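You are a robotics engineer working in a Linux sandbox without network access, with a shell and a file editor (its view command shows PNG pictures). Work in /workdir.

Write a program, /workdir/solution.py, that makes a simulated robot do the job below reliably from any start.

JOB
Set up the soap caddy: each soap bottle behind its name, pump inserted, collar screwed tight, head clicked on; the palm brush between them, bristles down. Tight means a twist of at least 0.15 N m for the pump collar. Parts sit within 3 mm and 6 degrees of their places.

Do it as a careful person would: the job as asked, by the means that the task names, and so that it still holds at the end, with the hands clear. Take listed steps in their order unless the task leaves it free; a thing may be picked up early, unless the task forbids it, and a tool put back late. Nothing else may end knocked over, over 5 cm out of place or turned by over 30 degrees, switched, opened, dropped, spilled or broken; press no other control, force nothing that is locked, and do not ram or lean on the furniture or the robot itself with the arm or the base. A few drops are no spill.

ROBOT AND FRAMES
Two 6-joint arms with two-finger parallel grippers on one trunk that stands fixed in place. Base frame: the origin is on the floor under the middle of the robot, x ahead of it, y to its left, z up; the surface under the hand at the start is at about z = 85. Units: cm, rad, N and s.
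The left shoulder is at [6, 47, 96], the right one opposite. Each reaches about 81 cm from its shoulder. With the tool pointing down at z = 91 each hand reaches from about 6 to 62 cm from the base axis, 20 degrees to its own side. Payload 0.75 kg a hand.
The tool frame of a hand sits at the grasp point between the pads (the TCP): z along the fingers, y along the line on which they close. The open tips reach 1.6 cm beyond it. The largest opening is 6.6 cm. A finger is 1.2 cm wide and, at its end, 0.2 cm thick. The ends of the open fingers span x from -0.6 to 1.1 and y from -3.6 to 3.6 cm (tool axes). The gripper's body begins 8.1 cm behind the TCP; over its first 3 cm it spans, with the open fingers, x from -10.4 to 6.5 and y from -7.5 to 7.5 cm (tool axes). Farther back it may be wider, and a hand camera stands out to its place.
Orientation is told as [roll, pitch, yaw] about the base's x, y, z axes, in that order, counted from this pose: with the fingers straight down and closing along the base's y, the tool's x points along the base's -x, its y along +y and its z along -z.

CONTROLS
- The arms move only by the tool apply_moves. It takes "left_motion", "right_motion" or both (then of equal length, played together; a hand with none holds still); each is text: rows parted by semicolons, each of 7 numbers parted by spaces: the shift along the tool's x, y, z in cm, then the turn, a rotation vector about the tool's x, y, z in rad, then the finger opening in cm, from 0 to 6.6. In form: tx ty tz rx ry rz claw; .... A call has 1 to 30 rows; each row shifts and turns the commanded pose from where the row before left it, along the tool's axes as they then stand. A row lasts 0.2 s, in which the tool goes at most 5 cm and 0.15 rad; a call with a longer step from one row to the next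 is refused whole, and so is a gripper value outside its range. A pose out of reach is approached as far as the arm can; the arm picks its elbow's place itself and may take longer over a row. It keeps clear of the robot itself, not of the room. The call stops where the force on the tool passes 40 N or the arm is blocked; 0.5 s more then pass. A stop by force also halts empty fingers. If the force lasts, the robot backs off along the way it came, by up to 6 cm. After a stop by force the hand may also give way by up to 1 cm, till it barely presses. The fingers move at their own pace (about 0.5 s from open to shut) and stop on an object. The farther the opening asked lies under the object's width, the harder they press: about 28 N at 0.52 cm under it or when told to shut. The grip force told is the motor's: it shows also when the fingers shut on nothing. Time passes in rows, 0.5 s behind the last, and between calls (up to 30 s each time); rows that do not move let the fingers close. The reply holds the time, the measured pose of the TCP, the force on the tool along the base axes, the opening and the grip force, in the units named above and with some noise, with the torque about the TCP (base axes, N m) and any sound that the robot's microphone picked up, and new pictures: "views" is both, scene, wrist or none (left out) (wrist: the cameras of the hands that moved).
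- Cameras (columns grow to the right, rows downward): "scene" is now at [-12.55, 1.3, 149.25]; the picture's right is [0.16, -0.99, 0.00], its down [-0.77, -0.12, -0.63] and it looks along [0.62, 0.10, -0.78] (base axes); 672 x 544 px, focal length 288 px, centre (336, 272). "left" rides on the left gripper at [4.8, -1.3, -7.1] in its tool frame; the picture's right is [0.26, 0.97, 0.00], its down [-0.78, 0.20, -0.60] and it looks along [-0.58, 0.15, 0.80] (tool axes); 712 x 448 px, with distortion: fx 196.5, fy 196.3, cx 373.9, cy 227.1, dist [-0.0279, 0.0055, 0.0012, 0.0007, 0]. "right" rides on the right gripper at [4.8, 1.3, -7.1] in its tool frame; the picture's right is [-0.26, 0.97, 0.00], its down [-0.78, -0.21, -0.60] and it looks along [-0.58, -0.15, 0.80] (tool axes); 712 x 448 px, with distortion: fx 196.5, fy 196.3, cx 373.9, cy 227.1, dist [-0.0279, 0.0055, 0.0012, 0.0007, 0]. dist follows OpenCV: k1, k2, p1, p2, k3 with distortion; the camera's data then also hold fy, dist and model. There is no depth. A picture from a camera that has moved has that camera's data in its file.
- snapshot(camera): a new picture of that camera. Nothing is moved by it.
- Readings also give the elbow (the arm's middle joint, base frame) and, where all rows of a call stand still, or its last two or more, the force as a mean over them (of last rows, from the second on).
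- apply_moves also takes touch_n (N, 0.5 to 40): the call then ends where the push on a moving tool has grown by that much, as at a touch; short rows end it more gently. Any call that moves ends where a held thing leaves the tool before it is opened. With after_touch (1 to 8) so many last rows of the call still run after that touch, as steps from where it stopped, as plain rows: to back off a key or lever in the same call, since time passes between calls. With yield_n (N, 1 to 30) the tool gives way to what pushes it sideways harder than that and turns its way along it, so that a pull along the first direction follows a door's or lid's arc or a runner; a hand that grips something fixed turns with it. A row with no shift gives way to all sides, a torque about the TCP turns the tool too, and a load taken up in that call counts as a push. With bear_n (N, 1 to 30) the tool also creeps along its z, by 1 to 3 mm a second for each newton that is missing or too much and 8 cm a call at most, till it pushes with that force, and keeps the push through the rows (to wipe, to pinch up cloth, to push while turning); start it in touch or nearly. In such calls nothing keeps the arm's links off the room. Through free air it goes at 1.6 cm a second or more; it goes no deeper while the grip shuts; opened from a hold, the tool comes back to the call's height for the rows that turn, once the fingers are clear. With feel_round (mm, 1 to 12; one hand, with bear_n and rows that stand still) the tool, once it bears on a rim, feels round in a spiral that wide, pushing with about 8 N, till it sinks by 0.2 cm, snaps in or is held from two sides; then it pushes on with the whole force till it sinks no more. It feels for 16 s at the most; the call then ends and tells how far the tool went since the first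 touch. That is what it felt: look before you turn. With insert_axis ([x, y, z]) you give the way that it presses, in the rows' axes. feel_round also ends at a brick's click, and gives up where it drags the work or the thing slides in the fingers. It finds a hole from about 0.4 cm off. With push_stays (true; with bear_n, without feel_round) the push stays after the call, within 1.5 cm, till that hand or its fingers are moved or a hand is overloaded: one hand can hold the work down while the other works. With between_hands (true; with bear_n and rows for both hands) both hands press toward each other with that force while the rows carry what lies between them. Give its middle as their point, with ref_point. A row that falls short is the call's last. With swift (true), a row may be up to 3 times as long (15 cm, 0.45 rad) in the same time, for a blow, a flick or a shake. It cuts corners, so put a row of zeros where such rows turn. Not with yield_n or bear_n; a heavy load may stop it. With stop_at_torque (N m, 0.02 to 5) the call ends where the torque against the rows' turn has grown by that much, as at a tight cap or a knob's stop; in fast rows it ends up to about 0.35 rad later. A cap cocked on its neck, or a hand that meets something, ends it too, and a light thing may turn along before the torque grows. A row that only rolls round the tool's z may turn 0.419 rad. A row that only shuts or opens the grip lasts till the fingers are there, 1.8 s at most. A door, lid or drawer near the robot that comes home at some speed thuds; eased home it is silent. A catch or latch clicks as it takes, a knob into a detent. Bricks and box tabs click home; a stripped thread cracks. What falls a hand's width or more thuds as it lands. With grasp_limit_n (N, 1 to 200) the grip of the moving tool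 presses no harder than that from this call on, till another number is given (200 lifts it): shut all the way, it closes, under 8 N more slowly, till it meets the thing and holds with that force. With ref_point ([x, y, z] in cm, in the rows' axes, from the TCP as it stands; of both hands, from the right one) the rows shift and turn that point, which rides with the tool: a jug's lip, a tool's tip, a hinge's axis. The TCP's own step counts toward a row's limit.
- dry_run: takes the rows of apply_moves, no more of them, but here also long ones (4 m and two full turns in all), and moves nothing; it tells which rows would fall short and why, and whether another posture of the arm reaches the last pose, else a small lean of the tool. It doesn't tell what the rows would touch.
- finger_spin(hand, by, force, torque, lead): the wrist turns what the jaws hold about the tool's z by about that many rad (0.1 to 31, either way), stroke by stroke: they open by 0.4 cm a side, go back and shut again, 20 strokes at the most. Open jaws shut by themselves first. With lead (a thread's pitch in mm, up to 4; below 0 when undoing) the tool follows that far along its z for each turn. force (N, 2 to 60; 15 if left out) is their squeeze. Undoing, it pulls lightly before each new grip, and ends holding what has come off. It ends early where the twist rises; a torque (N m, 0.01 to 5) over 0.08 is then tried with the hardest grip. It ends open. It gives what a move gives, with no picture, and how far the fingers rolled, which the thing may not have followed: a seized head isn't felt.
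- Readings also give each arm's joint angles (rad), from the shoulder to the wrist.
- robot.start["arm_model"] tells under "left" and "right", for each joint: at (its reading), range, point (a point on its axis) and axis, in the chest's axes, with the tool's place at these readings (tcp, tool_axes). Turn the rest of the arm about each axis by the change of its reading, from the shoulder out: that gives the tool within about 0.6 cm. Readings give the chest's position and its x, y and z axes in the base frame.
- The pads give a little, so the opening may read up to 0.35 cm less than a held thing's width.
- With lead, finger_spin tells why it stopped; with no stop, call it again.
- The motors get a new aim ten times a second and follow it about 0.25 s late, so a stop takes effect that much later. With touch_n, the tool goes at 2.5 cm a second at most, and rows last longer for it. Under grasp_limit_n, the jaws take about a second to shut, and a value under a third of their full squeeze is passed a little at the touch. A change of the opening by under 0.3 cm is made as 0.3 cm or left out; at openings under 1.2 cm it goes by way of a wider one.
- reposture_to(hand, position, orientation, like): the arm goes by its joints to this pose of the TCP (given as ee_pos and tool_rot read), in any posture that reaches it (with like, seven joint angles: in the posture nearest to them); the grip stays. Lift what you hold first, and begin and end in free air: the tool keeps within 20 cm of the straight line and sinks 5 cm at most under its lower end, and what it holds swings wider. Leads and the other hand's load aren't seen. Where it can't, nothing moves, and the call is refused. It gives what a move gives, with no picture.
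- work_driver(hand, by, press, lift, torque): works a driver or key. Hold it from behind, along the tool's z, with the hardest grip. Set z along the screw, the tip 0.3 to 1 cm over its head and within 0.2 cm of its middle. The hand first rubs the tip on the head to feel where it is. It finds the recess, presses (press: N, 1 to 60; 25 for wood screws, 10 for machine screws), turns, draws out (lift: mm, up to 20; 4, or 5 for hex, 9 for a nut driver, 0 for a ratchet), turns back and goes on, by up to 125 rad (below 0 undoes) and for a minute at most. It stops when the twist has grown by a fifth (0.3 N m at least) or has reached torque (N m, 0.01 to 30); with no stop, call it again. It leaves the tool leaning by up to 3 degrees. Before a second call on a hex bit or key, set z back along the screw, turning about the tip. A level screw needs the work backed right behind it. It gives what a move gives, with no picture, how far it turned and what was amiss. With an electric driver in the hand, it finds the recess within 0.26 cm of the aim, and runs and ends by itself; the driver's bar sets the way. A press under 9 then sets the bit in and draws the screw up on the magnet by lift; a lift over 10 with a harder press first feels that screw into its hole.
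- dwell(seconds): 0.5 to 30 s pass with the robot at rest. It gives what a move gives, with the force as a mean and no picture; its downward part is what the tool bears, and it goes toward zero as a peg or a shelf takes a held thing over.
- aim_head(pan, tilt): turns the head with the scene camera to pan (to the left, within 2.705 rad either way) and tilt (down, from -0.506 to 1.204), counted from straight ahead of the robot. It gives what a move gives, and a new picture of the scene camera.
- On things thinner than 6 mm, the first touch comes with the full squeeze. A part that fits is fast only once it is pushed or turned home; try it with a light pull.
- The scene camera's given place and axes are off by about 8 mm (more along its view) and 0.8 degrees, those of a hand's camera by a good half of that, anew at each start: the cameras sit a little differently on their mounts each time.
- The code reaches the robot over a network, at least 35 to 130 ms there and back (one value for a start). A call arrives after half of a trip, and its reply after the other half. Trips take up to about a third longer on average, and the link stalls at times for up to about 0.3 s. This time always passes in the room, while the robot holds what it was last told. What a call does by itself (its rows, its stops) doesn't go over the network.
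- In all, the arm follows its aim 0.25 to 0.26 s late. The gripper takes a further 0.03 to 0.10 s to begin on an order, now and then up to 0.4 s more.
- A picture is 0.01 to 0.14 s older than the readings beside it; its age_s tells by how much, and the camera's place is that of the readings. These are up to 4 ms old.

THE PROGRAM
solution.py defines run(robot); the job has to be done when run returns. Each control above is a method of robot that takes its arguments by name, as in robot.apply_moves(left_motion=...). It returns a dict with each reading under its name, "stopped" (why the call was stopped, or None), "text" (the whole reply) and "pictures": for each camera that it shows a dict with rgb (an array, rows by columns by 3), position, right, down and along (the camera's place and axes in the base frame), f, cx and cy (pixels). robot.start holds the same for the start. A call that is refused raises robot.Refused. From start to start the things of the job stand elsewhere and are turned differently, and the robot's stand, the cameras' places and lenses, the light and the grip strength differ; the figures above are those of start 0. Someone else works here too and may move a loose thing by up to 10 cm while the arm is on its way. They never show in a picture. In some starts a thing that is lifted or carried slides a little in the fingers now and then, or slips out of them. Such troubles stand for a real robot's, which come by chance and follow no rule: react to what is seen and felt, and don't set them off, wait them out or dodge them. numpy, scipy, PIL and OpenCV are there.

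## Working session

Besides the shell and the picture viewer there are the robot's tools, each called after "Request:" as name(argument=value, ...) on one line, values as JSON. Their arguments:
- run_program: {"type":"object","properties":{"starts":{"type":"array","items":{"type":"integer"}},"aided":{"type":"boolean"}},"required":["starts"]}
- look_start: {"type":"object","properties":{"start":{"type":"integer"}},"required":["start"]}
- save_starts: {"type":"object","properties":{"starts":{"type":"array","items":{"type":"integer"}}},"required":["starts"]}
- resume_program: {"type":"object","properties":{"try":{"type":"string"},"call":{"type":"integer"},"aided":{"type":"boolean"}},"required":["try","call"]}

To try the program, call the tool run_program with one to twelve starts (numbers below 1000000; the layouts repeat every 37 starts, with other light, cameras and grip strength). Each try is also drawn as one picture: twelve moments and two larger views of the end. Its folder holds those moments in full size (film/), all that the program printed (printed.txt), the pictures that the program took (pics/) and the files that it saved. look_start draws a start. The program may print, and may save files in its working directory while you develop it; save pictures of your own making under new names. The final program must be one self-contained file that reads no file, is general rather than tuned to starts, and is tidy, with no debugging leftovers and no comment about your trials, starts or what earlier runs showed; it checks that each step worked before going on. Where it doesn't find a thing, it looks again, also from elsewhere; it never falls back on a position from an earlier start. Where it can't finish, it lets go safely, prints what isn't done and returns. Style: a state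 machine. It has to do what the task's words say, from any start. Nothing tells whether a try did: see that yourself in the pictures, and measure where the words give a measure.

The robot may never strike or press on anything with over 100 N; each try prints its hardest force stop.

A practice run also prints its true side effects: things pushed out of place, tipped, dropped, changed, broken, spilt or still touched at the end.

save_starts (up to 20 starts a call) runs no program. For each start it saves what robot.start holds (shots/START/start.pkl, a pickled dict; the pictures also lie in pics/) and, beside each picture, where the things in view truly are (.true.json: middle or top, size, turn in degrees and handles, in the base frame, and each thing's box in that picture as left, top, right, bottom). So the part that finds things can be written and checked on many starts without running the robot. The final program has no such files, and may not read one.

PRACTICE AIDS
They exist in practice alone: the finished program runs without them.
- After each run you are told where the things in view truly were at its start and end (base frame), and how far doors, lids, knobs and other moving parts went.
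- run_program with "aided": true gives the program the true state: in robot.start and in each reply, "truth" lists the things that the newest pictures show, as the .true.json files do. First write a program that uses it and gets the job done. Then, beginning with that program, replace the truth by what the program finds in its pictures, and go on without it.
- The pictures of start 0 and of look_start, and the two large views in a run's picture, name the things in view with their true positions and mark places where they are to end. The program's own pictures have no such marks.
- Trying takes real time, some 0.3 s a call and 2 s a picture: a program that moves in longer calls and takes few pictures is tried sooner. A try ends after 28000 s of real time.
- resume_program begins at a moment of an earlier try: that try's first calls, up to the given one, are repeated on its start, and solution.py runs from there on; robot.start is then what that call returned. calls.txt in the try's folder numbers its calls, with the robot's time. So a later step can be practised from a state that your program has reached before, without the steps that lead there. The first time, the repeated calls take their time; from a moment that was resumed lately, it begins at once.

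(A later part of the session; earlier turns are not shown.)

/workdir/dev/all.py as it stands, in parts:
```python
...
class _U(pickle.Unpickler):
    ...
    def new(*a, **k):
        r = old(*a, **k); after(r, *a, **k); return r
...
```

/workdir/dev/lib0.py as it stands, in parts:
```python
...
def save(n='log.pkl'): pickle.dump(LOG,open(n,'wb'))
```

View /workdir/runs/040_start1013/film.png

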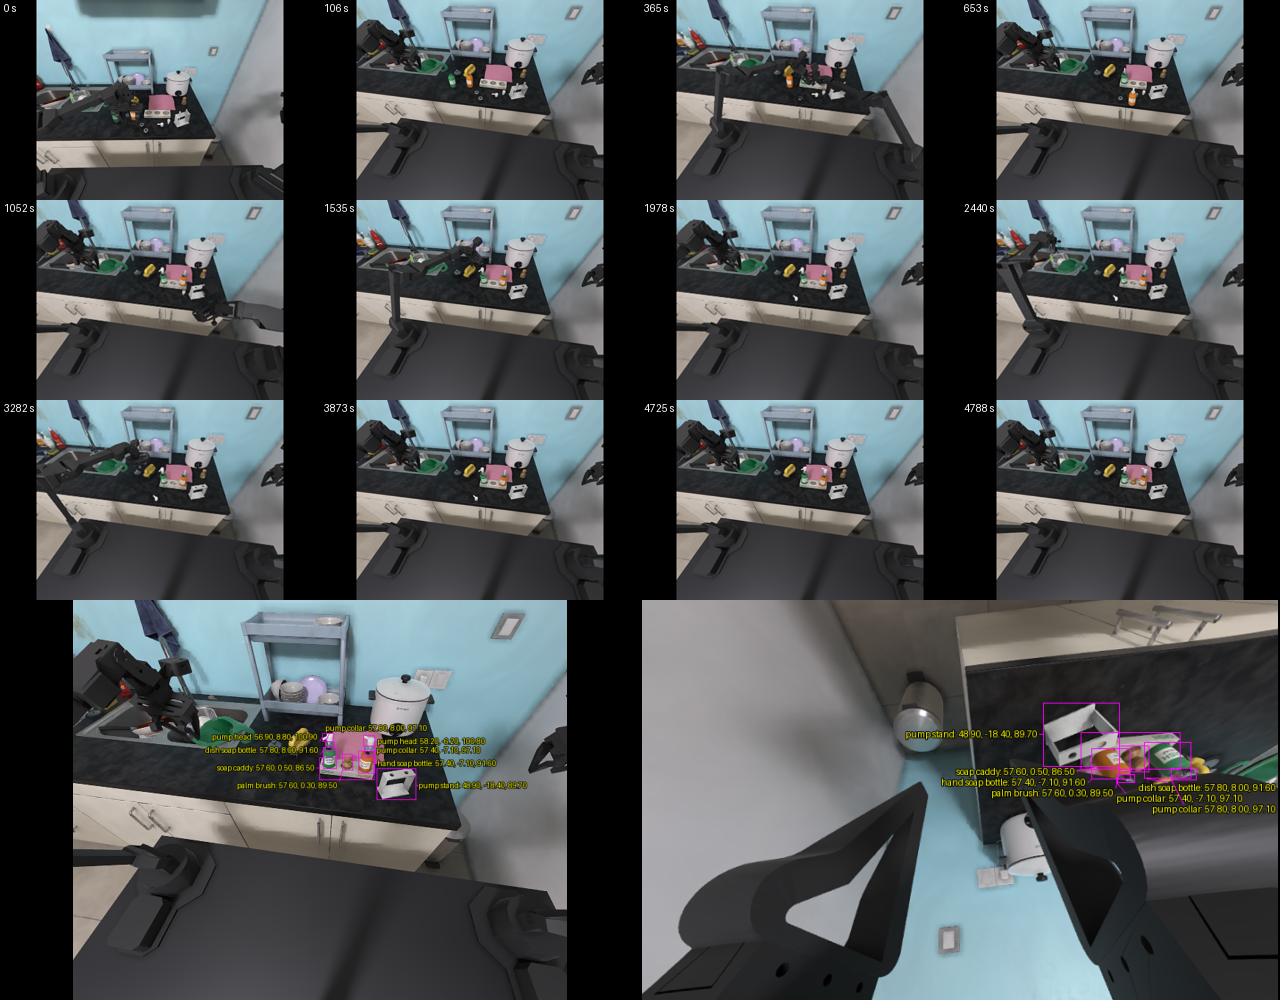

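```bash
cd /workdir; cat src/g_job.py
```

```text
# ---------------------------------------------------------------- the job

BOTTLES = ("dish bottle", "hand bottle")
CADDY_FLOOR = 0.8
# How high the foot of a seated part lies over the foot of the insert or bottle that takes it.
SEAT_HEIGHT = {"insert": 3.1, "collar": 7.9, "head": 10.8}
# How nearly a part has to be over its seat, and how far above its place it may stop and still be in it.
SEATING, LOOSE_FIT = {"collar": (0.07, 1.3), "head": (0.07, 1.15)}, (0.13, 0.8)
THREAD_TRAVEL, THREAD_TURN = 0.6, 4 * np.pi
CLICK_TRAVEL = 0.6
CLICK_PUSHES = (15, 20, 25, 30, 35)
GIVE = 0.9
TWIST_WANTED = 0.28
MOST_SETBACKS, MOST_MISSES = 8, 4
STANDING, LYING, STEEP = (0.0, 0.2), (1.57, 1.8), 0.8
WITHIN_REACH = np.array([39.0, 0.0])
SEARCH_SPOTS = list(product((38, 58), (0, 20, -20, 40)))
HOPEFUL, CONVINCING = 0.3, 0.4


class State(Enum):
    FIND_CADDY = auto()  # turn the head till the caddy shows
    CALIBRATE = auto()   # find the errors of the arms and cameras from views of the caddy
    READ_NAMES = auto()  # tell which bottle belongs at which end, and list the steps
    SURVEY = auto()      # bring the model of the counter up to date
    CHOOSE = auto()      # choose the next step
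    SEEK = auto()        # look for a part that is missing
    PLAN = auto()        # choose a part, a hand, a hold and a place
    PICK = auto()        # take the part up
    CARRY = auto()       # bring it near its place, and look at that closely
    GAUGE = auto()       # measure how a part that had fallen hangs in the fingers
    SEAT = auto()        # lower the part into its place; a head is pressed on
    LET_GO = auto()      # open the fingers, and see that the part sits
    BRACE = auto()       # hold a bottle with one hand, and bring the other to its collar
    SCREW = auto()       # turn the collar till it is tight
    CLICK = auto()       # press on a head that has not clicked yet
    RECOVER = auto()     # free the hands after a setback
    FINISH = auto()      # clear the hands, and tell what is not done
    DONE = auto()


class Step(NamedTuple):
    """One step of the job: what is done, to which kind of part, and for which bottle."""
    action: str
    kind: str
    bottle: str = ""

    def __str__(self):
        owner = "" if self.bottle in ("", self.kind) else f" of the {self.bottle}"
        return f"{self.action} the {self.kind}{owner}"


def collar_on(bottle, share=1.0):
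    """A collar that is screwed on to a bottle by a share of its thread."""
    return Thing("collar", bottle.foot + (SEAT_HEIGHT["insert"] + SEAT_HEIGHT["collar"] - share * THREAD_TRAVEL) * UP)


class Job:
    """The state machine. Each state has a method of its name, which returns the next state."""

    def __init__(self, robot):
        self.robot, self.scene = robot, Scene()
        self.arms = left, right = Arm(robot, "left"), Arm(robot, "right")
        left.partner, right.partner = right, left
        # A fit or a plan that has nothing to work on raises a ValueError.
        self.troubles = Setback, robot.Refused, ValueError
        self.head_camera, self.overview, self.name_views = None, None, []
        self.holes, self.steps, self.step, self.setbacks = {}, [], None, Counter()
        # The part in transfer, its place, the way to either, its hold, and its likeness while that hold is known.
        self.part = self.place = self.way = self.hold = self.likeness = self.twist = None

    def run(self, state=State.FIND_CADDY):
        while state is not State.DONE:
            try:
                state = getattr(self, state.name.lower())()
            except self.troubles as setback:
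                print(f"Setback in {state.name}: {setback}")
                self.setbacks[self.step] += 1
                state = State.FINISH if self.setbacks[self.step] > MOST_SETBACKS + 4 else State.RECOVER

    # Knowledge

    def base_of(self, step):
        """The thing that takes the step's part, if it is ready for it."""
        if step.kind not in SEAT_HEIGHT:
            return self.scene.one("caddy")
        bottle = self.scene.one(step.bottle)
        return bottle and bottle.part(step.bottle if step.kind == "insert" else "insert")

    def seated(self, step):
        """The part that sits in the step's seat, if there is one."""
        base, point, _ = self.seat_of(step)
        return base and base.part_at(point)

    def is_done(self, step):
        part = self.seated(step)
        return bool(part) and part.kind == step.kind and (step.action == "seat" or part.fast)

    def seat_of(self, step):
        if step.kind in SEAT_HEIGHT:
            return Place(self.base_of(step), SEAT_HEIGHT[step.kind] * UP)
        return Place(self.base_of(step), np.array([self.holes[step.kind], 0, CADDY_FLOOR]))

    def goal(self):
        """The part, upright where it is to be put."""
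        return Thing(self.part.kind, self.place.foot())

    def free_seats(self, kinds):
        """The empty places that take parts of these kinds."""
        seats = [self.seat_of(step) for step in self.steps if step.action == "seat" and step.kind in kinds]
        if "insert" in kinds:
            seats += [Place(self.scene.one("stand"), hole) for hole in STAND_HOLES]
        return [seat for seat in seats if seat.base in self.scene.things() and not seat.base.part_at(seat.point)]

    def final_hold(self):
        """The hold as seen from the part's place. If it is not known, the fingers go down to just over the counter."""
        if not self.likeness:
            return Hold(self.hold.grip, 2.8 * UP, leaning(0, 0.5))
        return self.hold.laid(self.place.attitude, self.part.shape)

    def entry_depth(self):
        if not self.likeness:
            return self.part.shape.height
        return DEPTH[self.part.kind] if self.place.base else 0.0

    def rise_of(self, part):
        seated = part not in self.scene.loose or (part.kind == "insert" and part.tilt() < STEEP)
        return DEPTH[part.kind] + 1.5 if seated else 3.0

    # Motion

    def load_of(self, arm):
        """Points on what the hand carries, in its own axes."""
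        if not self.scene.held or arm is not self.way.arm:
            return NOTHING
        point, axes = self.hold.tool_on(self.scene.held)
        return (np.vstack([thing.surface() for thing in self.scene.held.family()]) - point) @ axes

    def go(self, arm, posture):
        obstacles, load = self.scene.things(), self.load_of(arm)
        if self.scene.held and not len(load):
            obstacles.append(self.scene.held)
        with suppress(Shortfall):
            return arm.travel(plan_route(arm, posture, obstacles, load))
        arm.travel(plan_route(arm, posture, obstacles, load))

    def park(self, arm):
        """Take an empty hand out of the way."""
        point = np.array([33.0, 42.0 * arm.side, 116.0])
        if norm(arm.pose()[0] - point) > 3 and not len(self.load_of(arm)):
            self.go(arm, arm.postures(point, leaning(arm.heading_to(point), 0.3)))

    def back_away(self, arm, away, distance=6.0):
        point, axes = arm.pose()
        arm.follow(arm.line(point + distance * away, axes, step=1.5))

    def lower(self, arm, point, axes):
        """Lower the tool in short steps till something holds it up. Returns how far above the point that is."""
        arm.anchor()
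        level = arm.pose()[0][2]
        while level > point[2] - GIVE and arm.pose()[0][2] - level < GIVE:
            level = max(level - 0.7, point[2] - GIVE - 0.01)
            arm.follow(arm.line(np.r_[point[:2], level], axes, arm.goal, 0.35), rest=1, touching=True)
        return arm.pose()[0][2] - point[2]

    def press(self, arm):
        """Bear down harder and harder till a snap is heard."""
        for push in CLICK_PUSHES:
            if "snap" not in arm.heard:
                point, axes = arm.pose()
                arm.follow(arm.line(point, axes, arm.goal).repeat(2, 0), rest=2, touching=True, push=push)
        return "snap" in arm.heard

    # Seeing

    def head_view(self):
        view = View(self.robot.snapshot(camera="scene")["pictures"]["scene"])
        view.position, view.axes = self.head_camera or (view.position, view.axes)
        for arm in self.arms:
            cloud, needs = arm_cloud(arm, arm.joints, arm.gap, self.load_of(arm))
            view.free[view.cover(cloud[needs < 1], 3) | view.cover(cloud[needs > 1], 20)] = 0
        return view

    def look(self, arm):
        """A hand's view; what the hand holds is checked in it and then struck from it."""
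        view = arm.look()
        if len(self.load_of(arm)):
            self.check_hold(arm, view)
            view.free = uncovered(view, self.scene.held.family())
        return view

    def check_hold(self, arm, view):
        """Make sure that the part is still in the hand, and find its new pose if it has slid."""
        part, (point, axes) = self.scene.held, arm.pose()
        if arm.gap < SHUT:
            raise Setback(f"the {part.kind} is no longer in the hand")
        part.place(*self.hold.thing_at(point, axes))
        if not self.likeness or len(self.likeness.trace[0]) < 20:
            return
        pivot, held = self.hold.grip.height, self.likeness
        frame = np.c_[cross(axes[:, 1], UP), axes[:, 1], UP]
        held.place(part.foot, part.axes)
        results = [(fit(held, [view], (), np.zeros(6), reaches=(2,))[0] + 0.18, held)]
        for sunk, swing in product((0.0, 0.4, 0.9), (0.0, -0.15, 0.15)) if results[0][0] < 1 else ():
            start = held.moved(-sunk * UP, turn(swing * axes[:, 1]), pivot)
            share, pose = fit(start, [view], (), IN_FINGERS, frame, pivot, narrowing(9))
            results.append((share - 0.6 * angle_between(pose.axes, held.axes), pose))
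        share, pose = max(results, key=first_item)
        if share < 0.45 or abs(arm.gap - self.hold.grip.width) > 0.7:
            self.likeness = None
            raise Setback(f"the {part.kind} has slid far in the fingers")
        self.note_hold(part, pose, self.hold.grip)

    def note_hold(self, part, pose, grip):
        """Note the pose in which the hand holds a part."""
        point, axes = self.way.arm.pose()
        part.place(pose.foot, pose.axes)
        self.hold = Hold(grip, part.local(point), part.axes.T @ axes)

    def watch(self, arm, thing, point, axes):
        """Fix a thing's place from two postures near a pose. Returns the views, or None if it is not there."""
        skin, views = thing.shape.skin, []
        marks = thing.at(skin[(skin[:, 2] > thing.shape.height - 3.4) | thing.fallen])
        tilts = (0.0, 0.3) if self.scene.held and self.part.kind in BOTTLES else (0.0, 0.33, 0.66)
        for posture in plan_views_near(arm, point, axes, tilts, marks, self.scene.things(), self.load_of(arm)):
            self.go(arm, posture)
            views.append(self.look(arm))
            before = thing.middle()
            found = self.scene.locate(thing, views)
            if found and norm(thing.middle() - before) > 2.5:
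                return views[-1:]
        return views if found else None

    # States: getting ready

    def find_caddy(self):
        for arm in self.arms:
            arm.opening = OPEN
            self.park(arm)
        for spot in ((45, 8), (50, 25), (50, -10)):
            offset = np.r_[spot, COUNTER] - self.robot.start["pictures"]["scene"]["position"]
            pan, tilt = np.arctan2(offset[1], offset[0]), np.arcsin(-unit(offset)[2])
            reply = self.robot.aim_head(pan=float(pan), tilt=float(tilt))
            self.scene, self.head_camera = Scene(), None
            self.scene.take_stock(View(reply["pictures"]["scene"]))
            if self.scene.one("caddy"):
                return State.CALIBRATE
        raise Setback("the caddy is not in sight")

    def calibrate(self):
        caddy = self.scene.one("caddy")
        marks, views = caddy.at(box_points(*caddy.shape.boxes[0], 4.0)), []
        for arm in self.arms:
            postures, _ = lookouts(arm, marks, self.scene.things(), COUNTER + 19, self.setbacks[None])
            for posture in telling_postures(arm, postures, marks, 9):
                self.go(arm, posture)
                views.append(arm.look())
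            self.park(arm)
        self.name_views = Calibration(self.arms, caddy, views).solve()
        if min(sum(view.arm is arm for view in self.name_views) for arm in self.arms) < 7:
            for arm in self.arms:
                arm.errors = np.zeros(15)
            raise Setback("the views of the caddy do not agree")
        view = self.head_view()
        if lock_on_caddy(view, caddy) < 0.5:
            raise Setback("the caddy is not where the hands saw it")
        self.head_camera = view.position, view.axes
        self.scene.loose = [caddy]
        self.scene.take_stock(view)
        return State.READ_NAMES

    def read_names(self):
        caddy = self.scene.one("caddy")
        votes = [name_evidence(view, caddy, self.scene.others(caddy)) for view in self.name_views]
        far_side = np.sign(caddy.axes[0, 1]) * 3.5
        for arm, end in product(self.arms, (HOLE_SPACING, -HOLE_SPACING)):
            if abs(np.sum(votes)) < NAMES_READ:
                marks = caddy.at([[end + x, far_side, 1.5] for x in np.linspace(-2.5, 2.5, 9)])
                posture = lookout_behind(arm, marks, np.sign(far_side) * caddy.axes[:, 1], self.scene.things())
                if posture is not None:
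                    self.park(arm.partner)
                    self.go(arm, posture)
                    view = arm.look()
                    self.scene.locate(caddy, [view])
                    votes.append(name_evidence(view, caddy, self.scene.others(caddy)))
        if abs(np.sum(votes)) < NAMES_READ:
            raise Setback("the names on the caddy cannot be read")
        dish_end = np.sign(np.sum(votes)) * HOLE_SPACING
        self.holes = {"dish bottle": dish_end, "hand bottle": -dish_end, "brush": 0.0}
        bottles = sorted(BOTTLES, key=lambda kind: -caddy.at([self.holes[kind], 0, 0])[1])
        for bottle in bottles:
            self.steps += [Step("seat", bottle, bottle), Step("seat", "insert", bottle),
                           Step("seat", "collar", bottle), Step("tighten", "collar", bottle)]
        self.steps += [Step(action, "head", bottle) for bottle in bottles for action in ("seat", "click")]
        self.steps.append(Step("seat", "brush"))
        return State.SURVEY

    def survey(self):
        for arm in self.arms:
            self.park(arm)
        self.overview = self.head_view()
        self.scene.take_stock(self.overview)
        return State.CARRY if self.scene.held else State.CHOOSE

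    # States: deciding

    def open_steps(self):
        """The steps that can be taken, in order. A bottle that was taken out for its collar waits for that."""
        blocked = set()
        for step in self.steps:
            bottle = self.scene.one(step.bottle)
            waits = (step.kind == step.bottle and bottle and bottle.set_aside
< truncated lines 316-442 >
...how likely the part's likeliest pose is, and that pose."""
        rings = (1.0, 0.7 * extent + part.shape.height / 3, np.arange(12.0)), (part.shape.height, 2.0, np.arange(6.0))
        marks, views = spot + np.vstack([circle(*ring) for ring in rings]), []
        for arm in sorted(self.arms, key=lambda arm: norm(arm.shoulder - spot)):
            postures, _ = lookouts(arm, marks, self.scene.things(), spot[2] + height, self.setbacks[self.step])
            if len(postures) and len(views) < 3:
                self.park(arm.partner)
                for posture in spread_out(arm, postures, spot, 4):
                    with suppress(Setback):
                        self.go(arm, posture)
                        views.append(arm.look())
        return self.scene.identify(part, views, spot, extent, seats) if len(views) > 1 else (0.0, part)

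    # States: moving a part

    def pick(self):
        if not self.grasp(self.part):
            return State.CHOOSE
        self.take_up(self.way.arm, self.part)
        return State.CARRY

    def grasp(self, part):
        """Close the fingers on a part. Returns False if it has moved so far that a new plan is needed."""
        arm, way, grip = self.way.arm, self.way, self.way.hold.grip
        planned_point, planned_axes = way.tool_on(part)
        self.park(arm.partner)
        arm.opening = grip.opening
        views = self.watch(arm, part, *way.tool_on(part, 5.0))
        for back in (BACK_OFF, 3.0):
            if not views:
                self.lose_sight_of(part)
            point, axes = way.tool_on(part)
            if norm(point - planned_point) > 2.5 or angle_between(axes, planned_axes) > 0.35:
                return False
            if back == BACK_OFF:
                self.go(arm, arm.postures(*way.tool_on(part, back)))
            else:
                arm.follow(arm.line(*way.tool_on(part, back), step=1.5))
                views = views if self.scene.locate(part, views + [arm.look()]) else None
        if not views:
            self.lose_sight_of(part)
        if norm(way.tool_on(part)[0] - point) > 1.0:
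            self.back_away(arm, way.away)
            return False
        point, axes = way.tool_on(part)
        arm.follow(arm.line(point, axes), rest=1)
        arm.settle(point, axes, 0.18, 0.2, 3)
        arm.grip(0)
        if abs(arm.gap - grip.width) > 0.6 or arm.gap < SHUT:
            raise Setback(f"the fingers did not close on the {part.kind}")
        return True

    def lose_sight_of(self, part):
        if self.scene.lineage(part)[0].kind != "caddy":
            self.scene.lose(part)
        raise Setback(f"the {part.kind} is not where it was seen")

    def take_up(self, arm, part):
        """Note how the fingers hold the part, and lift it clear."""
        view, rise, grip = arm.look(), self.rise_of(part), self.way.hold.grip
        point, axes = arm.pose()
        centred = part.moved(axes[:, 1] * ((point - part.on_axis(grip.height)) @ axes[:, 1] + grip.pad[1]))
        spread = (0.1, 0.1, 0.1, 0.06, 0.01, 0.06) if part.fallen else (0.04, 0.06, 0.04, 0.01, 0.01, 0.05)
        _, pose = fit(centred, [view], self.scene.others(part), spread, axes, grip.height, narrowing(9))
        self.note_hold(part, pose, grip)
        self.scene.remove(part)
        self.scene.held, self.likeness = part, traced(part, view)
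        arm.follow(arm.line(point + rise * (part.axes[:, 2] if part.fallen and part.tilt() < STEEP else UP), axes))

    def way_to_place(self, headroom):
        rise = self.entry_depth() + headroom
        return plan_approach(self.way.arm, self.goal(), self.final_hold(), self.scene.things(), rise, False)

    def carry(self):
        arm, part, depth = self.way.arm, self.part, self.entry_depth()
        way = self.way_to_place(1.5)
        if np.isinf(way.cost) or not self.likeness or (self.place.base and self.place.base.unseen >= MOST_MISSES):
            return self.put_down()
        self.way = way
        if self.place.base:
            point, axes = way.tool_on(self.goal())
            if not self.watch(arm, self.place.base, point + (depth + 2.0) * UP, axes):
                raise Setback(f"the seat of the {part.kind} is not where it was seen")
            if norm(way.tool_on(self.goal())[0] - point) > 2.0:
                return State.CARRY
        return State.GAUGE if self.place.base and part.fallen else State.SEAT

    def gauge(self):
        """Measure with the other hand's camera how a part that was taken up lying hangs in the fingers."""
        arm, other, part, pivot = self.way.arm, self.way.arm.partner, self.part, self.hold.grip.height
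        views, (point, axes), others = [arm.look()], arm.pose(), self.scene.things()
        part.place(*self.hold.thing_at(point, axes))
        postures, shares = lookouts(other, part.surface()[::8], others + [part], point[2] - 6, self.setbacks[self.step])
        if len(postures):
            sights = unit(other.camera_pose(postures)[0] - part.middle())
            self.go(other, postures[np.argmax(shares * np.abs(sights @ axes[:, 1]))])
            views.append(other.look())
            self.park(other)
            starts = [part.moved(rotation=turn(swing * axes[:, 1]), pivot=pivot) for swing in np.arange(-5, 6) / 10]
            poses = [fit(start, views, others, SWUNG, axes, pivot, narrowing(9))[1] for start in starts]
            score, pose = max(((support(pose, views[1:], others), pose) for pose in poses), key=first_item)
            if score > HOPEFUL:
                self.note_hold(part, pose, self.hold.grip)
                self.likeness = traced(part, views[0])
        part.fallen = False
        return State.CARRY

    def put_down(self):
        """Choose a free spot for the part in the hand."""
        arm, part = self.way.arm, self.part
        spots = self.scene.free_spots(self.overview, part.shape.radius + 2.0, WITHIN_REACH + [0, 12 * arm.side])[:20]
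        for most, tip, spot in product((5, 14), STANDING * (part.kind != "insert") + LYING, spots):
            self.place = Place(None, spot, self.hold.tipped(tip))
            way = self.way_to_place(2.0)
            if way.cost < most + 9 * (tip == 0):
                self.way = way
                return State.SEAT
        raise Setback(f"there is no place for the {part.kind}")

    def seat(self):
        arm, part, base, depth = self.way.arm, self.part, self.place.base, self.entry_depth()
        precision, slack = SEATING.get(part.kind, LOOSE_FIT) if base else (0.2, 1.5 + depth)
        nudges = np.r_[0, 0, [1.7] * 4, 3.0, 3.0][:, None] * precision * circle(0, 1, 2.4 * np.arange(8))
        point, axes = self.way.tool_on(self.goal())
        self.go(arm, arm.postures(point + (depth + 2.0) * UP, axes))
        for nudge in nudges:
            view = self.look(arm)
            if base:
                self.scene.refine(base, view)
            point, axes = self.way._replace(hold=self.final_hold()).tool_on(self.goal())
            point = point + nudge
            over = point + (min(depth, 2.8 if part.kind == "collar" else depth) + 0.6) * UP
            arm.follow(arm.line(point + (depth + 0.8) * UP, axes), rest=1)
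            arm.follow(arm.line(over, axes), rest=1)
            arm.settle(over, axes, precision, 0.35, 6)
            arm.heard = ""
            if self.lower(arm, point, axes) < slack:
                part.fast = bool(base) and part.kind == "head" and self.press(arm)
                return State.LET_GO
            arm.relax()
            arm.follow(arm.line(point + (depth + 1.5) * UP, axes))
        if not base:
            raise Setback(f"the {part.kind} cannot be put down")
        self.setbacks[self.step] += 1
        return self.put_down()

    def let_go(self):
        arm, part, (base, point, attitude) = self.way.arm, self.part, self.place
        arm.relax()
        part.place(*self.hold.thing_at(*arm.pose()))
        arm.grip(self.hold.grip.opening)
        if not base and (part.fallen or attitude[2, 2] < 1 or not self.likeness):
            self.setbacks[self.step] += 1
            self.scene.lose(part)
            self.back_away(arm, self.way.away, BACK_OFF)
            return State.SURVEY
        self.scene.held, part.set_aside = None, part.kind != self.step.kind
        if base:
            base.take(part, point)
        else:
            part.straighten(point)
            self.scene.loose.append(part)
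        score, rise = self.inspect(arm, part)
        if base and (score < 0.22 or rise > 1.3):
            self.scene.lose(part)
            raise Setback(f"the {part.kind} does not sit in its place")
        return State.SURVEY

    def inspect(self, arm, part):
        """Draw the hand back from a part. Returns how well the part shows, and how far it stands above its place."""
        self.back_away(arm, self.way.away, 3.0)
        view, others = arm.look(), self.scene.others(part)
        fits = [fit(part.moved(rise * UP), [view], others, JUST_SEATED) for rise in (0, 0.6, 1.5)]
        _, pose = max(fits, key=lambda result: result[0] - 0.1 * abs(result[1].foot[2] - part.foot[2]))
        self.back_away(arm, self.way.away, BACK_OFF - 3.0)
        return support(pose, [view], others), pose.foot[2] - part.foot[2]

    # States: making parts fast

    def brace(self):
        if np.isinf(self.twist.cost):
            raise Setback("the hands cannot both reach the bottle")
        bottle, way = self.scene.one(self.step.bottle), self.twist.brace
        arm, turner = way.arm, self.twist.turner
        planned = bottle.middle()
        arm.opening, turner.arm.opening = OPEN, COLLAR_GRIP.opening
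        self.go(arm, arm.postures(*way.tool_on(Thing(bottle.kind, bottle.foot), 7.0)))
        if not self.scene.locate(bottle, [arm.look()]):
            raise Setback("the bottle is not where it was seen")
        if norm(bottle.middle() - planned) > 2.0:
            return State.SURVEY
        point, axes = way.tool_on(Thing(bottle.kind, bottle.foot))
        arm.follow(arm.line(point, axes), rest=1)
        arm.settle(point, axes, 0.15, 0.3, 3)
        arm.grip(0)
        if abs(arm.gap - BOTTLE_GRIP.width) > 0.6:
            raise Setback("the fingers did not close on the bottle")
        arm.follow(arm.joints[None], rest=1, push=6.0)
        self.go(turner.arm, turner.arm.postures(*turner.tool_on(collar_on(bottle), 6.0)))
        view = turner.arm.look()
        for thing in (bottle, bottle.part("insert")):
            self.scene.refine(thing, view)
        return State.SCREW

    def take_collar(self, way, collar):
        """Close the fingers on a collar, higher up if they catch the bottle, and lower if they miss."""
        for _ in range(3):
            way.arm.settle(*way.tool_on(collar), 0.2, 0.2, 3)
            way.arm.grip(0)
            excess = way.arm.gap - COLLAR_GRIP.width
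            if abs(excess) < 0.4:
                return
            way.arm.grip(COLLAR_GRIP.opening)
            collar.place(collar.foot + 0.3 * np.sign(excess) * UP, collar.axes)
        raise Setback("the fingers did not close on the collar")

    def screw(self):
        _, brace, turner, last_spin = self.twist
        arm, bottle, collar = turner.arm, self.scene.one(self.step.bottle), self.seated(self.step)
        home = collar_on(bottle, 0.5)
        spins, pitch = np.linspace(turner.spin, last_spin, int((turner.spin - last_spin) / 0.07) + 2, retstep=True)
        arm.follow(arm.line(*turner.tool_on(home)), rest=1)
        most = max(collar.turned, THREAD_TURN) + 1.5 * np.pi
        while not collar.fast and collar.turned < most:
            self.take_collar(turner, home)
            stroke, done = arm.solve(*turner.hold.spun(spins).tool_on(home), arm.joints), 1
            arm.anchor()
            while done < len(stroke) and not collar.fast:
                rows = stroke[done:done + max(3, int((collar.turned - 0.93 * THREAD_TURN) / pitch))]
                arm.follow(rows, rest=2, touching=True, push=4.0)
                done, collar.turned = done + len(rows), collar.turned - len(rows) * pitch
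                collar.fast = (arm.torque[2] - brace.arm.torque[2]) / 2 > TWIST_WANTED
            arm.relax()
            arm.grip(COLLAR_GRIP.opening)
            if not collar.fast:
                arm.follow(stroke[-2::-1][len(stroke) % 2::2], rest=1)
        self.back_away(arm, -arm.pose()[1][:, 2])
        self.park(arm)
        brace.arm.relax()
        brace.arm.grip(OPEN)
        self.back_away(brace.arm, brace.away, 7.0)
        if not collar.fast:
            raise Setback("the collar does not get tight")
        bottle.part("insert").take(collar, (SEAT_HEIGHT["collar"] - THREAD_TRAVEL) * UP)
        return State.SURVEY

    def click(self):
        """Take hold of a head that sits on its stem without having clicked, and press it home."""
        head, grip, (insert, seat, _) = self.seated(self.step), GRIPS["head"][0], self.seat_of(self.step)
        insert.take(head, seat + CLICK_TRAVEL * UP)
        self.way = min((plan_approach(arm, head, grip.hold(lean), self.scene.things(head), 1.0, True)
                        for arm, lean in product(self.arms, LEANS[:5])), key=lambda way: way.cost)
        if np.isinf(self.way.cost):
            raise Setback("no hand can reach the head")
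        if not self.grasp(head):
            return State.CHOOSE
        arm = self.way.arm
        arm.heard = ""
        head.fast = self.press(arm)
        arm.relax()
        arm.grip(grip.opening)
        insert.take(head, seat)
        score, rise = self.inspect(arm, head)
        head.fast = head.fast or (score > CONVINCING and rise < CLICK_TRAVEL / 2)
        if not head.fast:
            raise Setback("the head does not click on")
        return State.SURVEY

    # States: ending

    def free_hand(self, arm):
        if arm.opening == 0 and not len(self.load_of(arm)):
            arm.relax()
            arm.grip(min(OPEN, arm.gap + 2.5))
            self.back_away(arm, -arm.pose()[1][:, 2], 5.0)

    def recover(self):
        """Free the hands, but keep hold of a part that is being carried."""
        if self.scene.held and self.way.arm.gap < SHUT:
            self.part.place(*self.hold.thing_at(*self.way.arm.pose()))
            self.scene.lose(self.part)
        for arm in self.arms:
            self.free_hand(arm)
        return State.SURVEY if self.steps else State.FIND_CADDY

    def finish(self):
        """Set down what is still held, clear the hands, and tell what is left undone."""
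        with suppress(*self.troubles):
            if self.scene.held:
                self.put_down()
                self.seat()
                self.let_go()
        for arm in self.arms:
            with suppress(*self.troubles):
                self.free_hand(arm)
                self.park(arm)
        for step in self.steps or ["set up the caddy"]:
            if not self.steps or not self.is_done(step):
                print(f"Not done: {step}")
        return State.DONE


def run(robot):
    Job(robot).run()
```

```bash
cd /workdir; sed -n 312,445p src/g_job.py
```

```text
        for step in self.steps:
            bottle = self.scene.one(step.bottle)
            waits = (step.kind == step.bottle and bottle and bottle.set_aside
                     and not any(self.given_up(other) for other in self.steps if other.bottle == step.bottle)
                     and not self.is_done(Step("tighten", "collar", step.bottle)))
            if self.is_done(step) or waits:
                continue
            if self.given_up(step) or (step.bottle in blocked and step.kind != step.bottle):
                blocked.add(step.bottle)
            else:
                yield step

    def given_up(self, step):
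        return self.setbacks[step] >= MOST_SETBACKS

    def choose(self):
        self.step = next(self.open_steps(), None)
        if self.step is None:
            return State.FINISH
        for thing in reversed(self.scene.things()):
            if thing.unseen >= MOST_MISSES and thing.kind != "caddy":
                self.scene.lose(thing)
        if self.scene.missing:
            return State.SEEK
        if self.step.action == "click":
            return State.CLICK
        if self.step.kind == "collar":
            bottle = self.scene.one(self.step.bottle)
            self.twist = plan_twist(self.arms, bottle, collar_on(bottle), self.scene.things())
            if self.twist.cost > (50 if bottle.set_aside else 10.5):
                return self.set_aside(bottle)
            if self.step.action == "tighten":
                return State.BRACE
        return State.PLAN

    def spare_parts(self):
        in_use = [self.seated(step) for step in self.steps if self.is_done(step)]
        return [part for part in self.scene.all_of(self.step.kind) if part not in in_use]

    def plan(self):
        """Choose a part for the step, and its way. A fallen one comes first, unless that has failed too often."""
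        fallen_first = self.setbacks[self.step] < MOST_SETBACKS / 2
        parts = [part for part in self.spare_parts() if part.fallen == fallen_first] or self.spare_parts()
        if not parts:
            self.scene.missing.append(Thing(self.step.kind, WORK_MIDDLE))
            return State.SEEK
        if parts[0].fallen and self.step.kind != "insert":
            return self.turn_over(parts[0])
        way, part = min(((self.way_to_seat(part, self.scene.things(part), self.rise_of(part)), part) for part in parts),
                        key=lambda entry: entry[0].cost + 0.02 * norm(entry[1].foot - self.seat_of(self.step).foot()))
        if way.cost < 9:
            return self.begin(part, way, self.seat_of(self.step))
        if part.fallen:
            return self.turn_over(part)
        return self.set_aside(self.scene.one(self.step.bottle) if part.kind == "insert" else part)

    def begin(self, part, way, place):
        self.part, self.way, self.place = part, way, place
        return State.PICK

    def way_to_seat(self, part, obstacles, rise):
        picks = plan_picks(self.arms, part, part.entry_in(GRIPS)[:1], obstacles, rise)
        return plan_transfer(picks, Thing(part.kind, self.seat_of(self.step).foot()), obstacles, DEPTH[part.kind] + 1.5)

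    def set_aside(self, part):
        """Plan to put a part on a free spot, or a bottle into the other hole, from where the step can be done."""
        obstacles, best = self.scene.things(part), (np.inf, None, None)
        picks = plan_picks(self.arms, part, GRIPS[part.kind], obstacles, self.rise_of(part))
        places = self.free_seats(BOTTLES) if part.kind in BOTTLES and part.kind != self.step.kind else []
        places += [Place(None, spot) for spot in self.scene.free_spots(self.overview, 4.5, WITHIN_REACH)[:20]]
        for place in places:
            moved = Thing(part.kind, place.foot())
            if part.kind == self.step.kind:
                onward = self.way_to_seat(moved, obstacles, 3.0)
            else:
                onward = plan_twist(self.arms, moved, collar_on(moved), obstacles + [moved])
            if onward.cost < best[0]:
                way = plan_transfer(picks, moved, obstacles, DEPTH[part.kind] + 1.5 if place.base else 2.0)
                best = min(best, (way.cost + onward.cost, way, place), key=first_item)
            if best[0] < 6:
                break
        if best[1] is None:
            raise Setback(f"no hand can bring the {part.kind} to where it is needed")
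        return self.begin(part, *best[1:])

    def turn_over(self, part):
        """Plan to stand a fallen part on a free spot; or else to lay it on its side, or as it lies, on one."""
        near = WITHIN_REACH + [0, 0.4 * part.foot[1]]
        spots = self.scene.free_spots(self.overview, 5.0 + part.shape.height / 8, near)[:9]
        others = self.scene.things(part)
        stages = [STANDING] * (part.kind != "insert") + [LYING] * (abs(part.tilt() - np.pi / 2) > 0.7) + [[None]]
        for obstacles in (others, [thing for thing in others if thing.shape.height > 2.5]):
            picks = plan_picks(self.arms, part, part.entry_in(GRIPS), obstacles, 3.0)
            for tips in stages:
                options = []
                for spot, tip in product(spots, tips):
                    attitude = (lambda hold: part.axes) if tip is None else partial(Hold.tipped, angle=tip)
                    way = plan_transfer(picks, Thing(part.kind, spot), others, 2.0,
                                        lambda hold: hold.laid(attitude(hold), part.shape))
                    if way.cost < 14:
                        options.append((way.cost + 3 * (tip or 0), way, Place(None, spot, attitude(way.spun_hold()))))
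                if options:
                    return self.begin(part, *min(options, key=first_item)[1:])
        raise Setback(f"no hand can take the {part.kind} as it lies")

    # States: seeking a part

    def seek(self):
        """Look for a missing part from above: where it was last, where the head's camera hints at it, then all over."""
        part, searched = self.scene.missing[0], []
        seats = self.free_seats(self.holes if part.kind in self.holes else [part.kind])
        hints = self.scene.guesses(part.kind, self.overview, WORK_MIDDLE, WORK_EXTENT)
        hints = [pose.middle() for _, pose in sorted(hints, key=lambda hint: -hint[0])[:3]]
        for spot in [part.middle(), *hints, *(seat.foot() for seat in seats), *SEARCH_SPOTS]:
            spot = np.r_[spot[:2], COUNTER]
            if any(norm(spot - other) < 5 for other in searched):
                continue
            searched.append(spot)
            score, pose = self.look_down(part, spot, 12.0, 18.0, seats)
            if score > HOPEFUL:
                score, pose = self.look_down(part, pose.middle() - UP, 2.5, 10 + 0.6 * part.shape.height, seats)
                if score > CONVINCING:
                    self.scene.regain(part, pose, seats)
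                    return State.CHOOSE
        self.scene.missing.remove(part)
        self.setbacks[self.step] += 2
        raise Setback(f"no {part.kind} is in sight")

    def look_down(self, part, spot, extent, height, seats):
        """Look round a spot from several sides. Returns how likely the part's likeliest pose is, and that pose."""
        rings = (1.0, 0.7 * extent + part.shape.height / 3, np.arange(12.0)), (part.shape.height, 2.0, np.arange(6.0))
        marks, views = spot + np.vstack([circle(*ring) for ring in rings]), []
        for arm in sorted(self.arms, key=lambda arm: norm(arm.shoulder - spot)):
            postures, _ = lookouts(arm, marks, self.scene.things(), spot[2] + height, self.setbacks[self.step])
```

```bash
cd /workdir; cat > dev/seq.py <<'E'
import sys,glob
from PIL import Image,ImageDraw
d=sys.argv[1]; a,b=int(sys.argv[2]),int(sys.argv[3])
fs=sorted(glob.glob(d+'/pics/*_scene.png'),key=lambda f:int(f.split('/')[-1].split('_')[0]))
print([f.split('/')[-1].split('_')[0] for f in fs])
fs=fs[a:b]
W=Image.new('RGB',(5*360,((len(fs)+4)//5)*300))
for i,f in enumerate(fs):
    t=Image.open(f).convert('RGB').crop((336-70,272-100,336+110,272+50)).resize((360,300),Image.LANCZOS)
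    ImageDraw.Draw(t).text((4,4),f.split('/')[-1],fill=(255,255,0)); W.paste(t,((i%5)*360,(i//5)*300))
W.save('dev/seq.png')
E
python3 dev/seq.py runs/040_start1013 11 31
```

```text
['000', '004', '057', '058', '106', '160', '197', '325', '363', '406', '435', '474', '540', '573', '612', '746', '762', '767', '781', '916', '1061', '1204', '1353', '1386', '1422']
```

View /workdir/dev/seq.png

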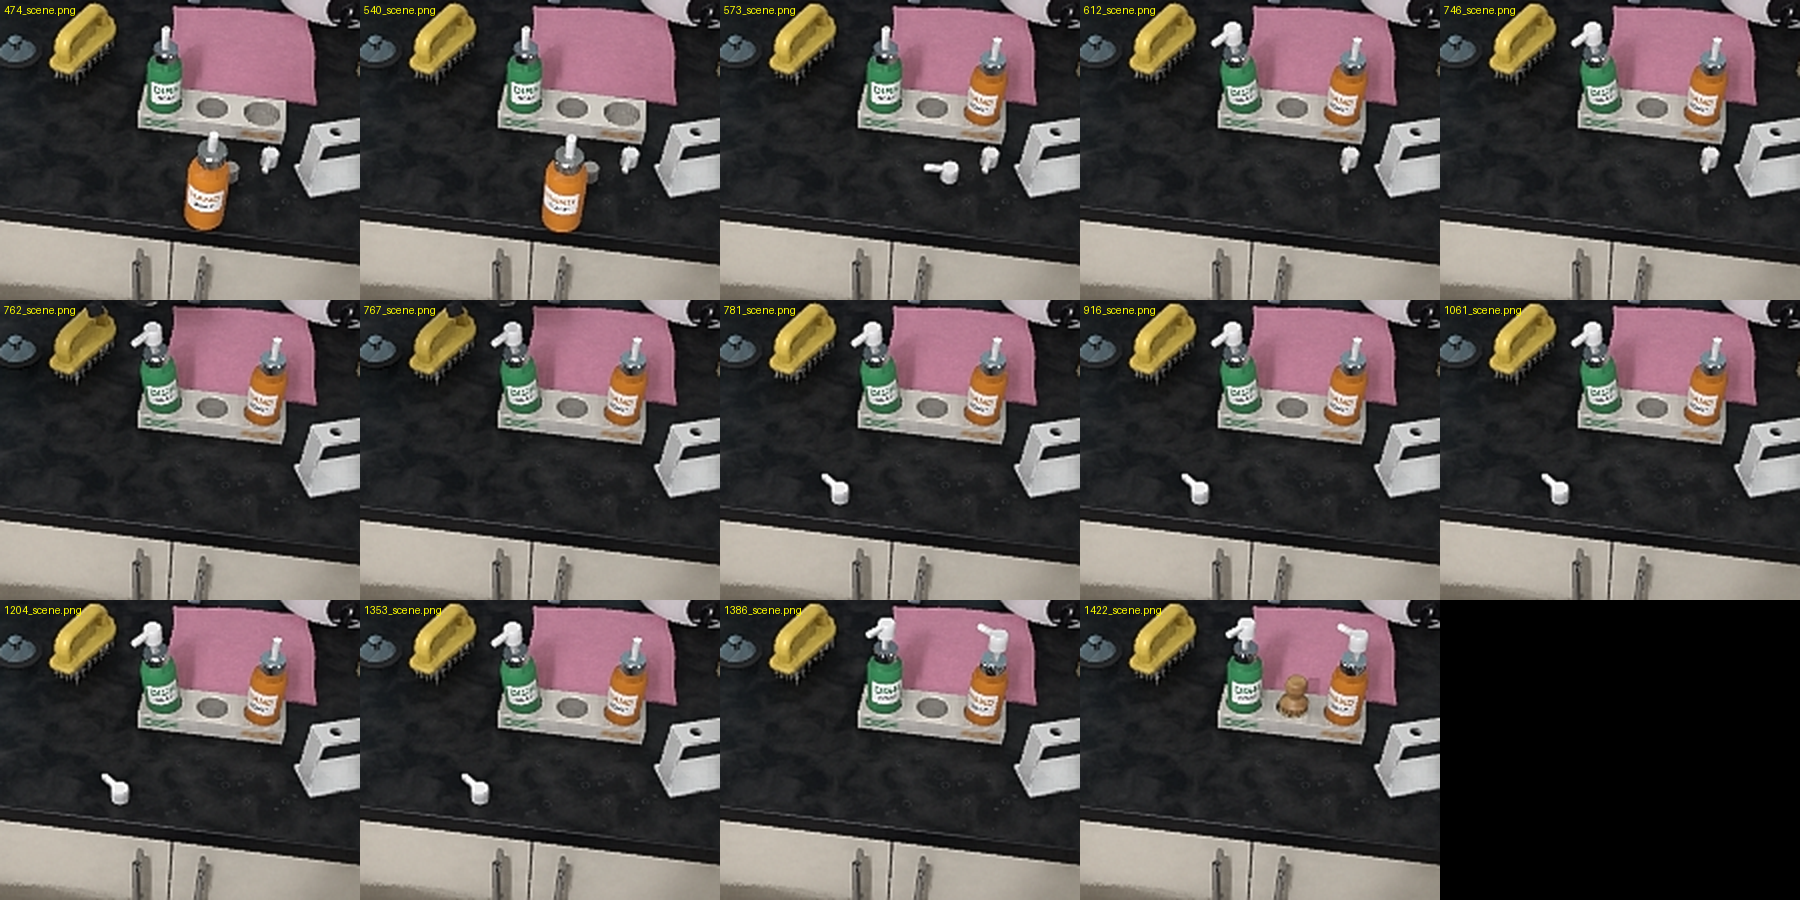

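```bash
cd /workdir; ls runs/040_start1013/pics/*.png | xargs -n1 basename | sort -n | awk -F_ '$1>=573 && $1<=640' | tr '\n' ' '; sed -n 535,580p runs/040_start1013/calls.txt | tr '\n' ';'; echo; cat dev/build.sh; ls dev; cat dev/harness.py 2>/dev/null | head -120
```

```text
573_scene.png 575_left.png 577_left.png 580_left.png 586_left.png 589_left.png 591_left.png 593_left.png 609_left.png 612_scene.png 614_left.png 616_left.png 618_left.png 621_left.png 624_left.png 627_left.png 629_left.png 631_left.png 634_right.png 636_right.png 639_right.png 535 908.2 s apply_moves;536 909.2 s apply_moves;537 910.1 s apply_moves;538 911.5 s apply_moves;539 912.3 s apply_moves;540 913.6 s apply_moves;541 916.6 s apply_moves;542 917.4 s apply_moves;543 920.2 s apply_moves;544 921.0 s apply_moves;545 923.6 s apply_moves;546 924.4 s apply_moves;547 925.7 s apply_moves;548 926.7 s apply_moves;549 927.7 s apply_moves;550 929.1 s apply_moves;551 930.5 s apply_moves;552 931.7 s apply_moves;553 933.0 s apply_moves;554 934.4 s apply_moves;555 935.8 s apply_moves;556 937.2 s apply_moves;557 938.6 s apply_moves;558 939.6 s apply_moves;559 941.2 s apply_moves;560 942.2 s apply_moves;561 943.0 s apply_moves;562 944.6 s apply_moves;563 947.7 s apply_moves;564 947.8 s snapshot;565 960.1 s apply_moves;566 960.9 s apply_moves;567 963.1 s apply_moves;568 963.9 s apply_moves;569 968.0 s apply_moves;570 968.7 s apply_moves;571 975.4 s apply_moves;572 976.1 s apply_moves;573 976.9 s apply_moves;574 998.1 s apply_moves;575 998.9 s apply_moves;576 1005.5 s apply_moves;577 1007.7 s apply_moves;578 1008.5 s apply_moves;579 1010.7 s apply_moves;580 1011.5 s apply_moves;
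#!/bin/bash
# build.sh [python lines appended]   |  build.sh final
cd /workdir; cat src/*.py dev/devlib.py dev/harness.py > dev/all.py
if [ "$1" = final ]; then cat src/*.py > solution.py; else (cat dev/all.py; for a in "$@"; do echo "$a"; done) > solution.py; fi
python3 -m py_compile solution.py
all.py
build.sh
cam.py
devlib.py
drops.py
e1.py
e10.py
e11.py
e2.py
e3.py
e4.py
e5.py
e6.py
e7.py
e8.py
e9.py
ed.py
ends.py
ends039.png
far.py
far039.png
g.png
g2.png
grid.py
harness.py
holds
inject.py
kin.py
lay.py
lib0.py
lint.py
m1.png
mont.py
off.py
oldall.py
reach.py
res.sh
resume.txt
seq.png
seq.py
seq1002.png
seq1003.png
t1.py
t10.py
t11.py
t12.py
t13.py
t14.py
t15.py
t16.py
t17.py
t18.py
t19.py
t2.py
t20.py
t21.py
t22.py
t23.py
t3.py
t4.py
t5.py
t6.py
t7.py
t8.py
t9.py
tab.py
u1.py
u10.py
u11.py
u12.py
u13.py
u14.py
u15.py
u16.py
u2.py
u3.py
u4.py
u5.py
u6.py
u7.py
u8.py
u9.py
v1.py
v2.py
v3.py
v4.py
v4.txt
vis.py
w1.py
w2.py
w3.py
w4.py
w5.pkl
w5.py
w6.py
w7.py
w8.py
w9.py
x1.py
x10.py
x2.py
x3.py
x4.py
x5.py
x6.py
x7.py
x8.py
x9.py
y1.py
y2.py
y3.py
y4.py
y5.py
y5a.txt
y5b.txt
y6.py
y7.py
y8.py
z1.npy
z1.py
z2.py
z3.py
z3_0.pkl
z3_0raw.pkl
z3_1.pkl
z3_1raw.pkl
z4.py


# ---- development harness
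import io, os, traceback, zlib
class _P(pickle.Pickler):
    def persistent_id(s, o):
        if isinstance(o, Rec): return ('robot',)
        if isinstance(o, Shape): return ('shape', next(k for k, v in SHAPES.items() if v is o))
        if isinstance(o, type) and globals().get(o.__name__) is o and o.__module__ == View.__module__: return ('class', o.__name__)
class _U(pickle.Unpickler):
    def persistent_load(s, k):
        return s.robot if k[0] == 'robot' else SHAPES[k[1]] if k[0] == 'shape' else globals()[k[1]]
def _vget(s):
    d = {k: v for k, v in s.__dict__.items() if k not in ('colour', 'channels', 'rgb', 'free')}
    d['_png'] = cv2.imencode('.jpg', s.rgb, [1, 97])[1]; d['_free'] = cv2.imencode('.png', np.uint8(s.free))[1]; return d
def _vset(s, d):
    s.rgb = cv2.imdecode(d.pop('_png'), 1); s.free = np.float32(cv2.imdecode(d.pop('_free'), 0)); s.__dict__.update(d)
    s.colour = cv2.GaussianBlur(s.rgb * d.get('gain', np.float32(1)), (0, 0), 0.7); s.channels = {}
View.__getstate__, View.__setstate__ = _vget, _vset
Arm.whites = None
def _aset(s, d): s.__dict__.update({'whites': [], **d})
Arm.__setstate__ = _aset
Arm.__getstate__ = lambda s: {k: v for k, v in s.__dict__.items() if k != 'reply'}
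def dump(o, path):
    with open(path, 'wb') as f: _P(f).dump(o)
def undump(path, robot=None):
    u = _U(open(path, 'rb')); u.robot = robot; return u.load()
def true_foot(t):
    k = KINDS[t['name']]; c = np.array(t['centre'], float)
    if k == 'head': a = np.radians(t['yaw'] - 90); c = c - 1.2 * np.array([np.cos(a), np.sin(a), 0])
    return np.r_[c[:2], t['foot_top_z'][0]]
def versus(rep, th):
    ts = [t for t in rep.get('truth') or [] if KINDS.get(t['name']) == th.kind]
    if not ts: return ''
    t = min(ts, key=lambda t: norm(true_foot(t) - th.foot)); e = np.r_[(th.middle() - true_foot(t))[:2], th.foot[2] - true_foot(t)[2]] * 10
    if norm(e) > 130: return f'{th.kind}:?'
    yaw = ''
    if th.kind in ('caddy', 'stand', 'head'):
        p = 360 if th.kind == 'head' else 180
        yaw = ' y%.0f' % ((np.degrees(np.arctan2(th.axes[1, 0], th.axes[0, 0])) - t['yaw'] + (90 if th.kind == 'head' else 0) + p / 2) % p - p / 2)
    return f"{th.kind}:{e[0]:.1f},{e[1]:.1f},{e[2]:.1f}{yaw}" + (f" t{t.get('tilt')}" if (t.get('tilt') or 0) > 1.5 else '')
def spy(owner, name, after):
    old = getattr(owner, name) if isinstance(owner, type) else owner[name]
    def new(*a, **k):
        r = old(*a, **k); after(r, *a, **k); return r
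    setattr(owner, name, new) if isinstance(owner, type) else owner.__setitem__(name, new)
R = None
def say(*a): log(f'  [{R.n if R else 0}]', *a)
def install(robot):
    global R
    R = robot
    spy(Scene, 'locate', lambda r, s, th, views: say('locate', r, len(views), *[versus(R.seen, t) for t in s.lineage(th)]))
    spy(Scene, 'refine', lambda r, s, th, v: say('refine', versus(R.seen, th)))
    spy(Scene, 'take_stock', lambda r, s, v: say('stock', *[versus(R.seen, t) for t in s.things()]))
    spy(Job, 'check_hold', lambda r, j, a, v: say('hold', a.gap, bool(j.likeness), versus(R.seen, j.scene.held), 'tilt %.1f' % np.degrees(j.scene.held.tilt())))
    spy(Job, 'lower', lambda r, j, a, p, ax: say('lower', round(r, 2), 'xy', (a.pose()[0] - p)[:2], 'F', a.force))
    spy(Job, 'press', lambda r, j, a: say('press', r, 'F', a.force))
    spy(Arm, 'follow', lambda r, a, path, rest=0, touching=False, push=0: push and say('follow', a.name, a.pose()[0].round(2), 'yaw %.0f' % np.degrees(np.arctan2(*a.pose()[1][1::-1, 1])), a.gap, 'F', a.force, 'T', a.torque, a.partner.torque, a.heard))
    spy(Job, 'inspect', lambda r, j, a, p: say('inspect', np.round(r, 2), versus(R.seen, p)))
    spy(Arm, 'grip', lambda r, a, o: say('grip', a.name, o, a.gap))
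    spy(globals(), 'name_evidence', lambda r, *a: say('names', round(r, 3)))
    if VERBOSE: spy(globals(), 'fit', lambda r, th, views, *a, **k: say('   fit', round(r[0], 2), len(views), versus(R.seen, r[1])))
VERBOSE = True
def run(robot):
    robot = Rec(robot); install(robot)
    resume = open('/workdir/dev/resume.txt').read().split() if RESUMING else None
    if resume:
        job, first = undump(resume[0], robot); robot.n = int(os.path.basename(resume[0]).split('_')[1].split('.')[0])
        for a in job.arms: a.read(robot.start)
        first = State[resume[1] if len(resume) > 1 else first]
    else:
        job, first = Job(robot), None
    t0 = time.process_time()
    for st in State:
        name = st.name.lower()
        if hasattr(Job, name):
            def wrapped(self, old=getattr(Job, name), st=st):
                log(f'[{robot.n}] {st.name} {self.step or ""} t={robot.last.get("clock")} cpu={time.process_time() - t0:.0f}')
                if st.name not in ('PLAN',): dump((self, st.name), f'job_{robot.n}.{st.name}.pkl')
                if STOP(self, st): return State.DONE
                try: return old(self)
                except (Setback, robot.Refused) as e:
                    log('  SETBACK', e, [f'{f.name}:{f.lineno}' for f in traceback.extract_tb(e.__traceback__)][1:]); raise
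            setattr(Job, name, wrapped)
    try: job.run(first) if first else job.run()
    except Exception: log(traceback.format_exc()); print(traceback.format_exc()[-700:])
    log(f'end [{robot.n}] t={robot.last.get("clock")} cpu={time.process_time() - t0:.0f}')
RESUMING = False
STOP = lambda job, st: False
```

```bash
cd /workdir; python3 - <<'E'
from PIL import Image,ImageDraw
fs=['589_left','591_left','593_left','609_left','621_left','624_left']
W=Image.new('RGB',(712*2,448*3))
for i,f in enumerate(fs):
    t=Image.open(f'runs/040_start1013/pics/{f}.png').convert('RGB'); ImageDraw.Draw(t).text((4,4),f,fill=(255,255,0)); W.paste(t,(712*(i%2),448*(i//2)))
W.save('dev/seq.png')
E
```

```text
(no output)
```

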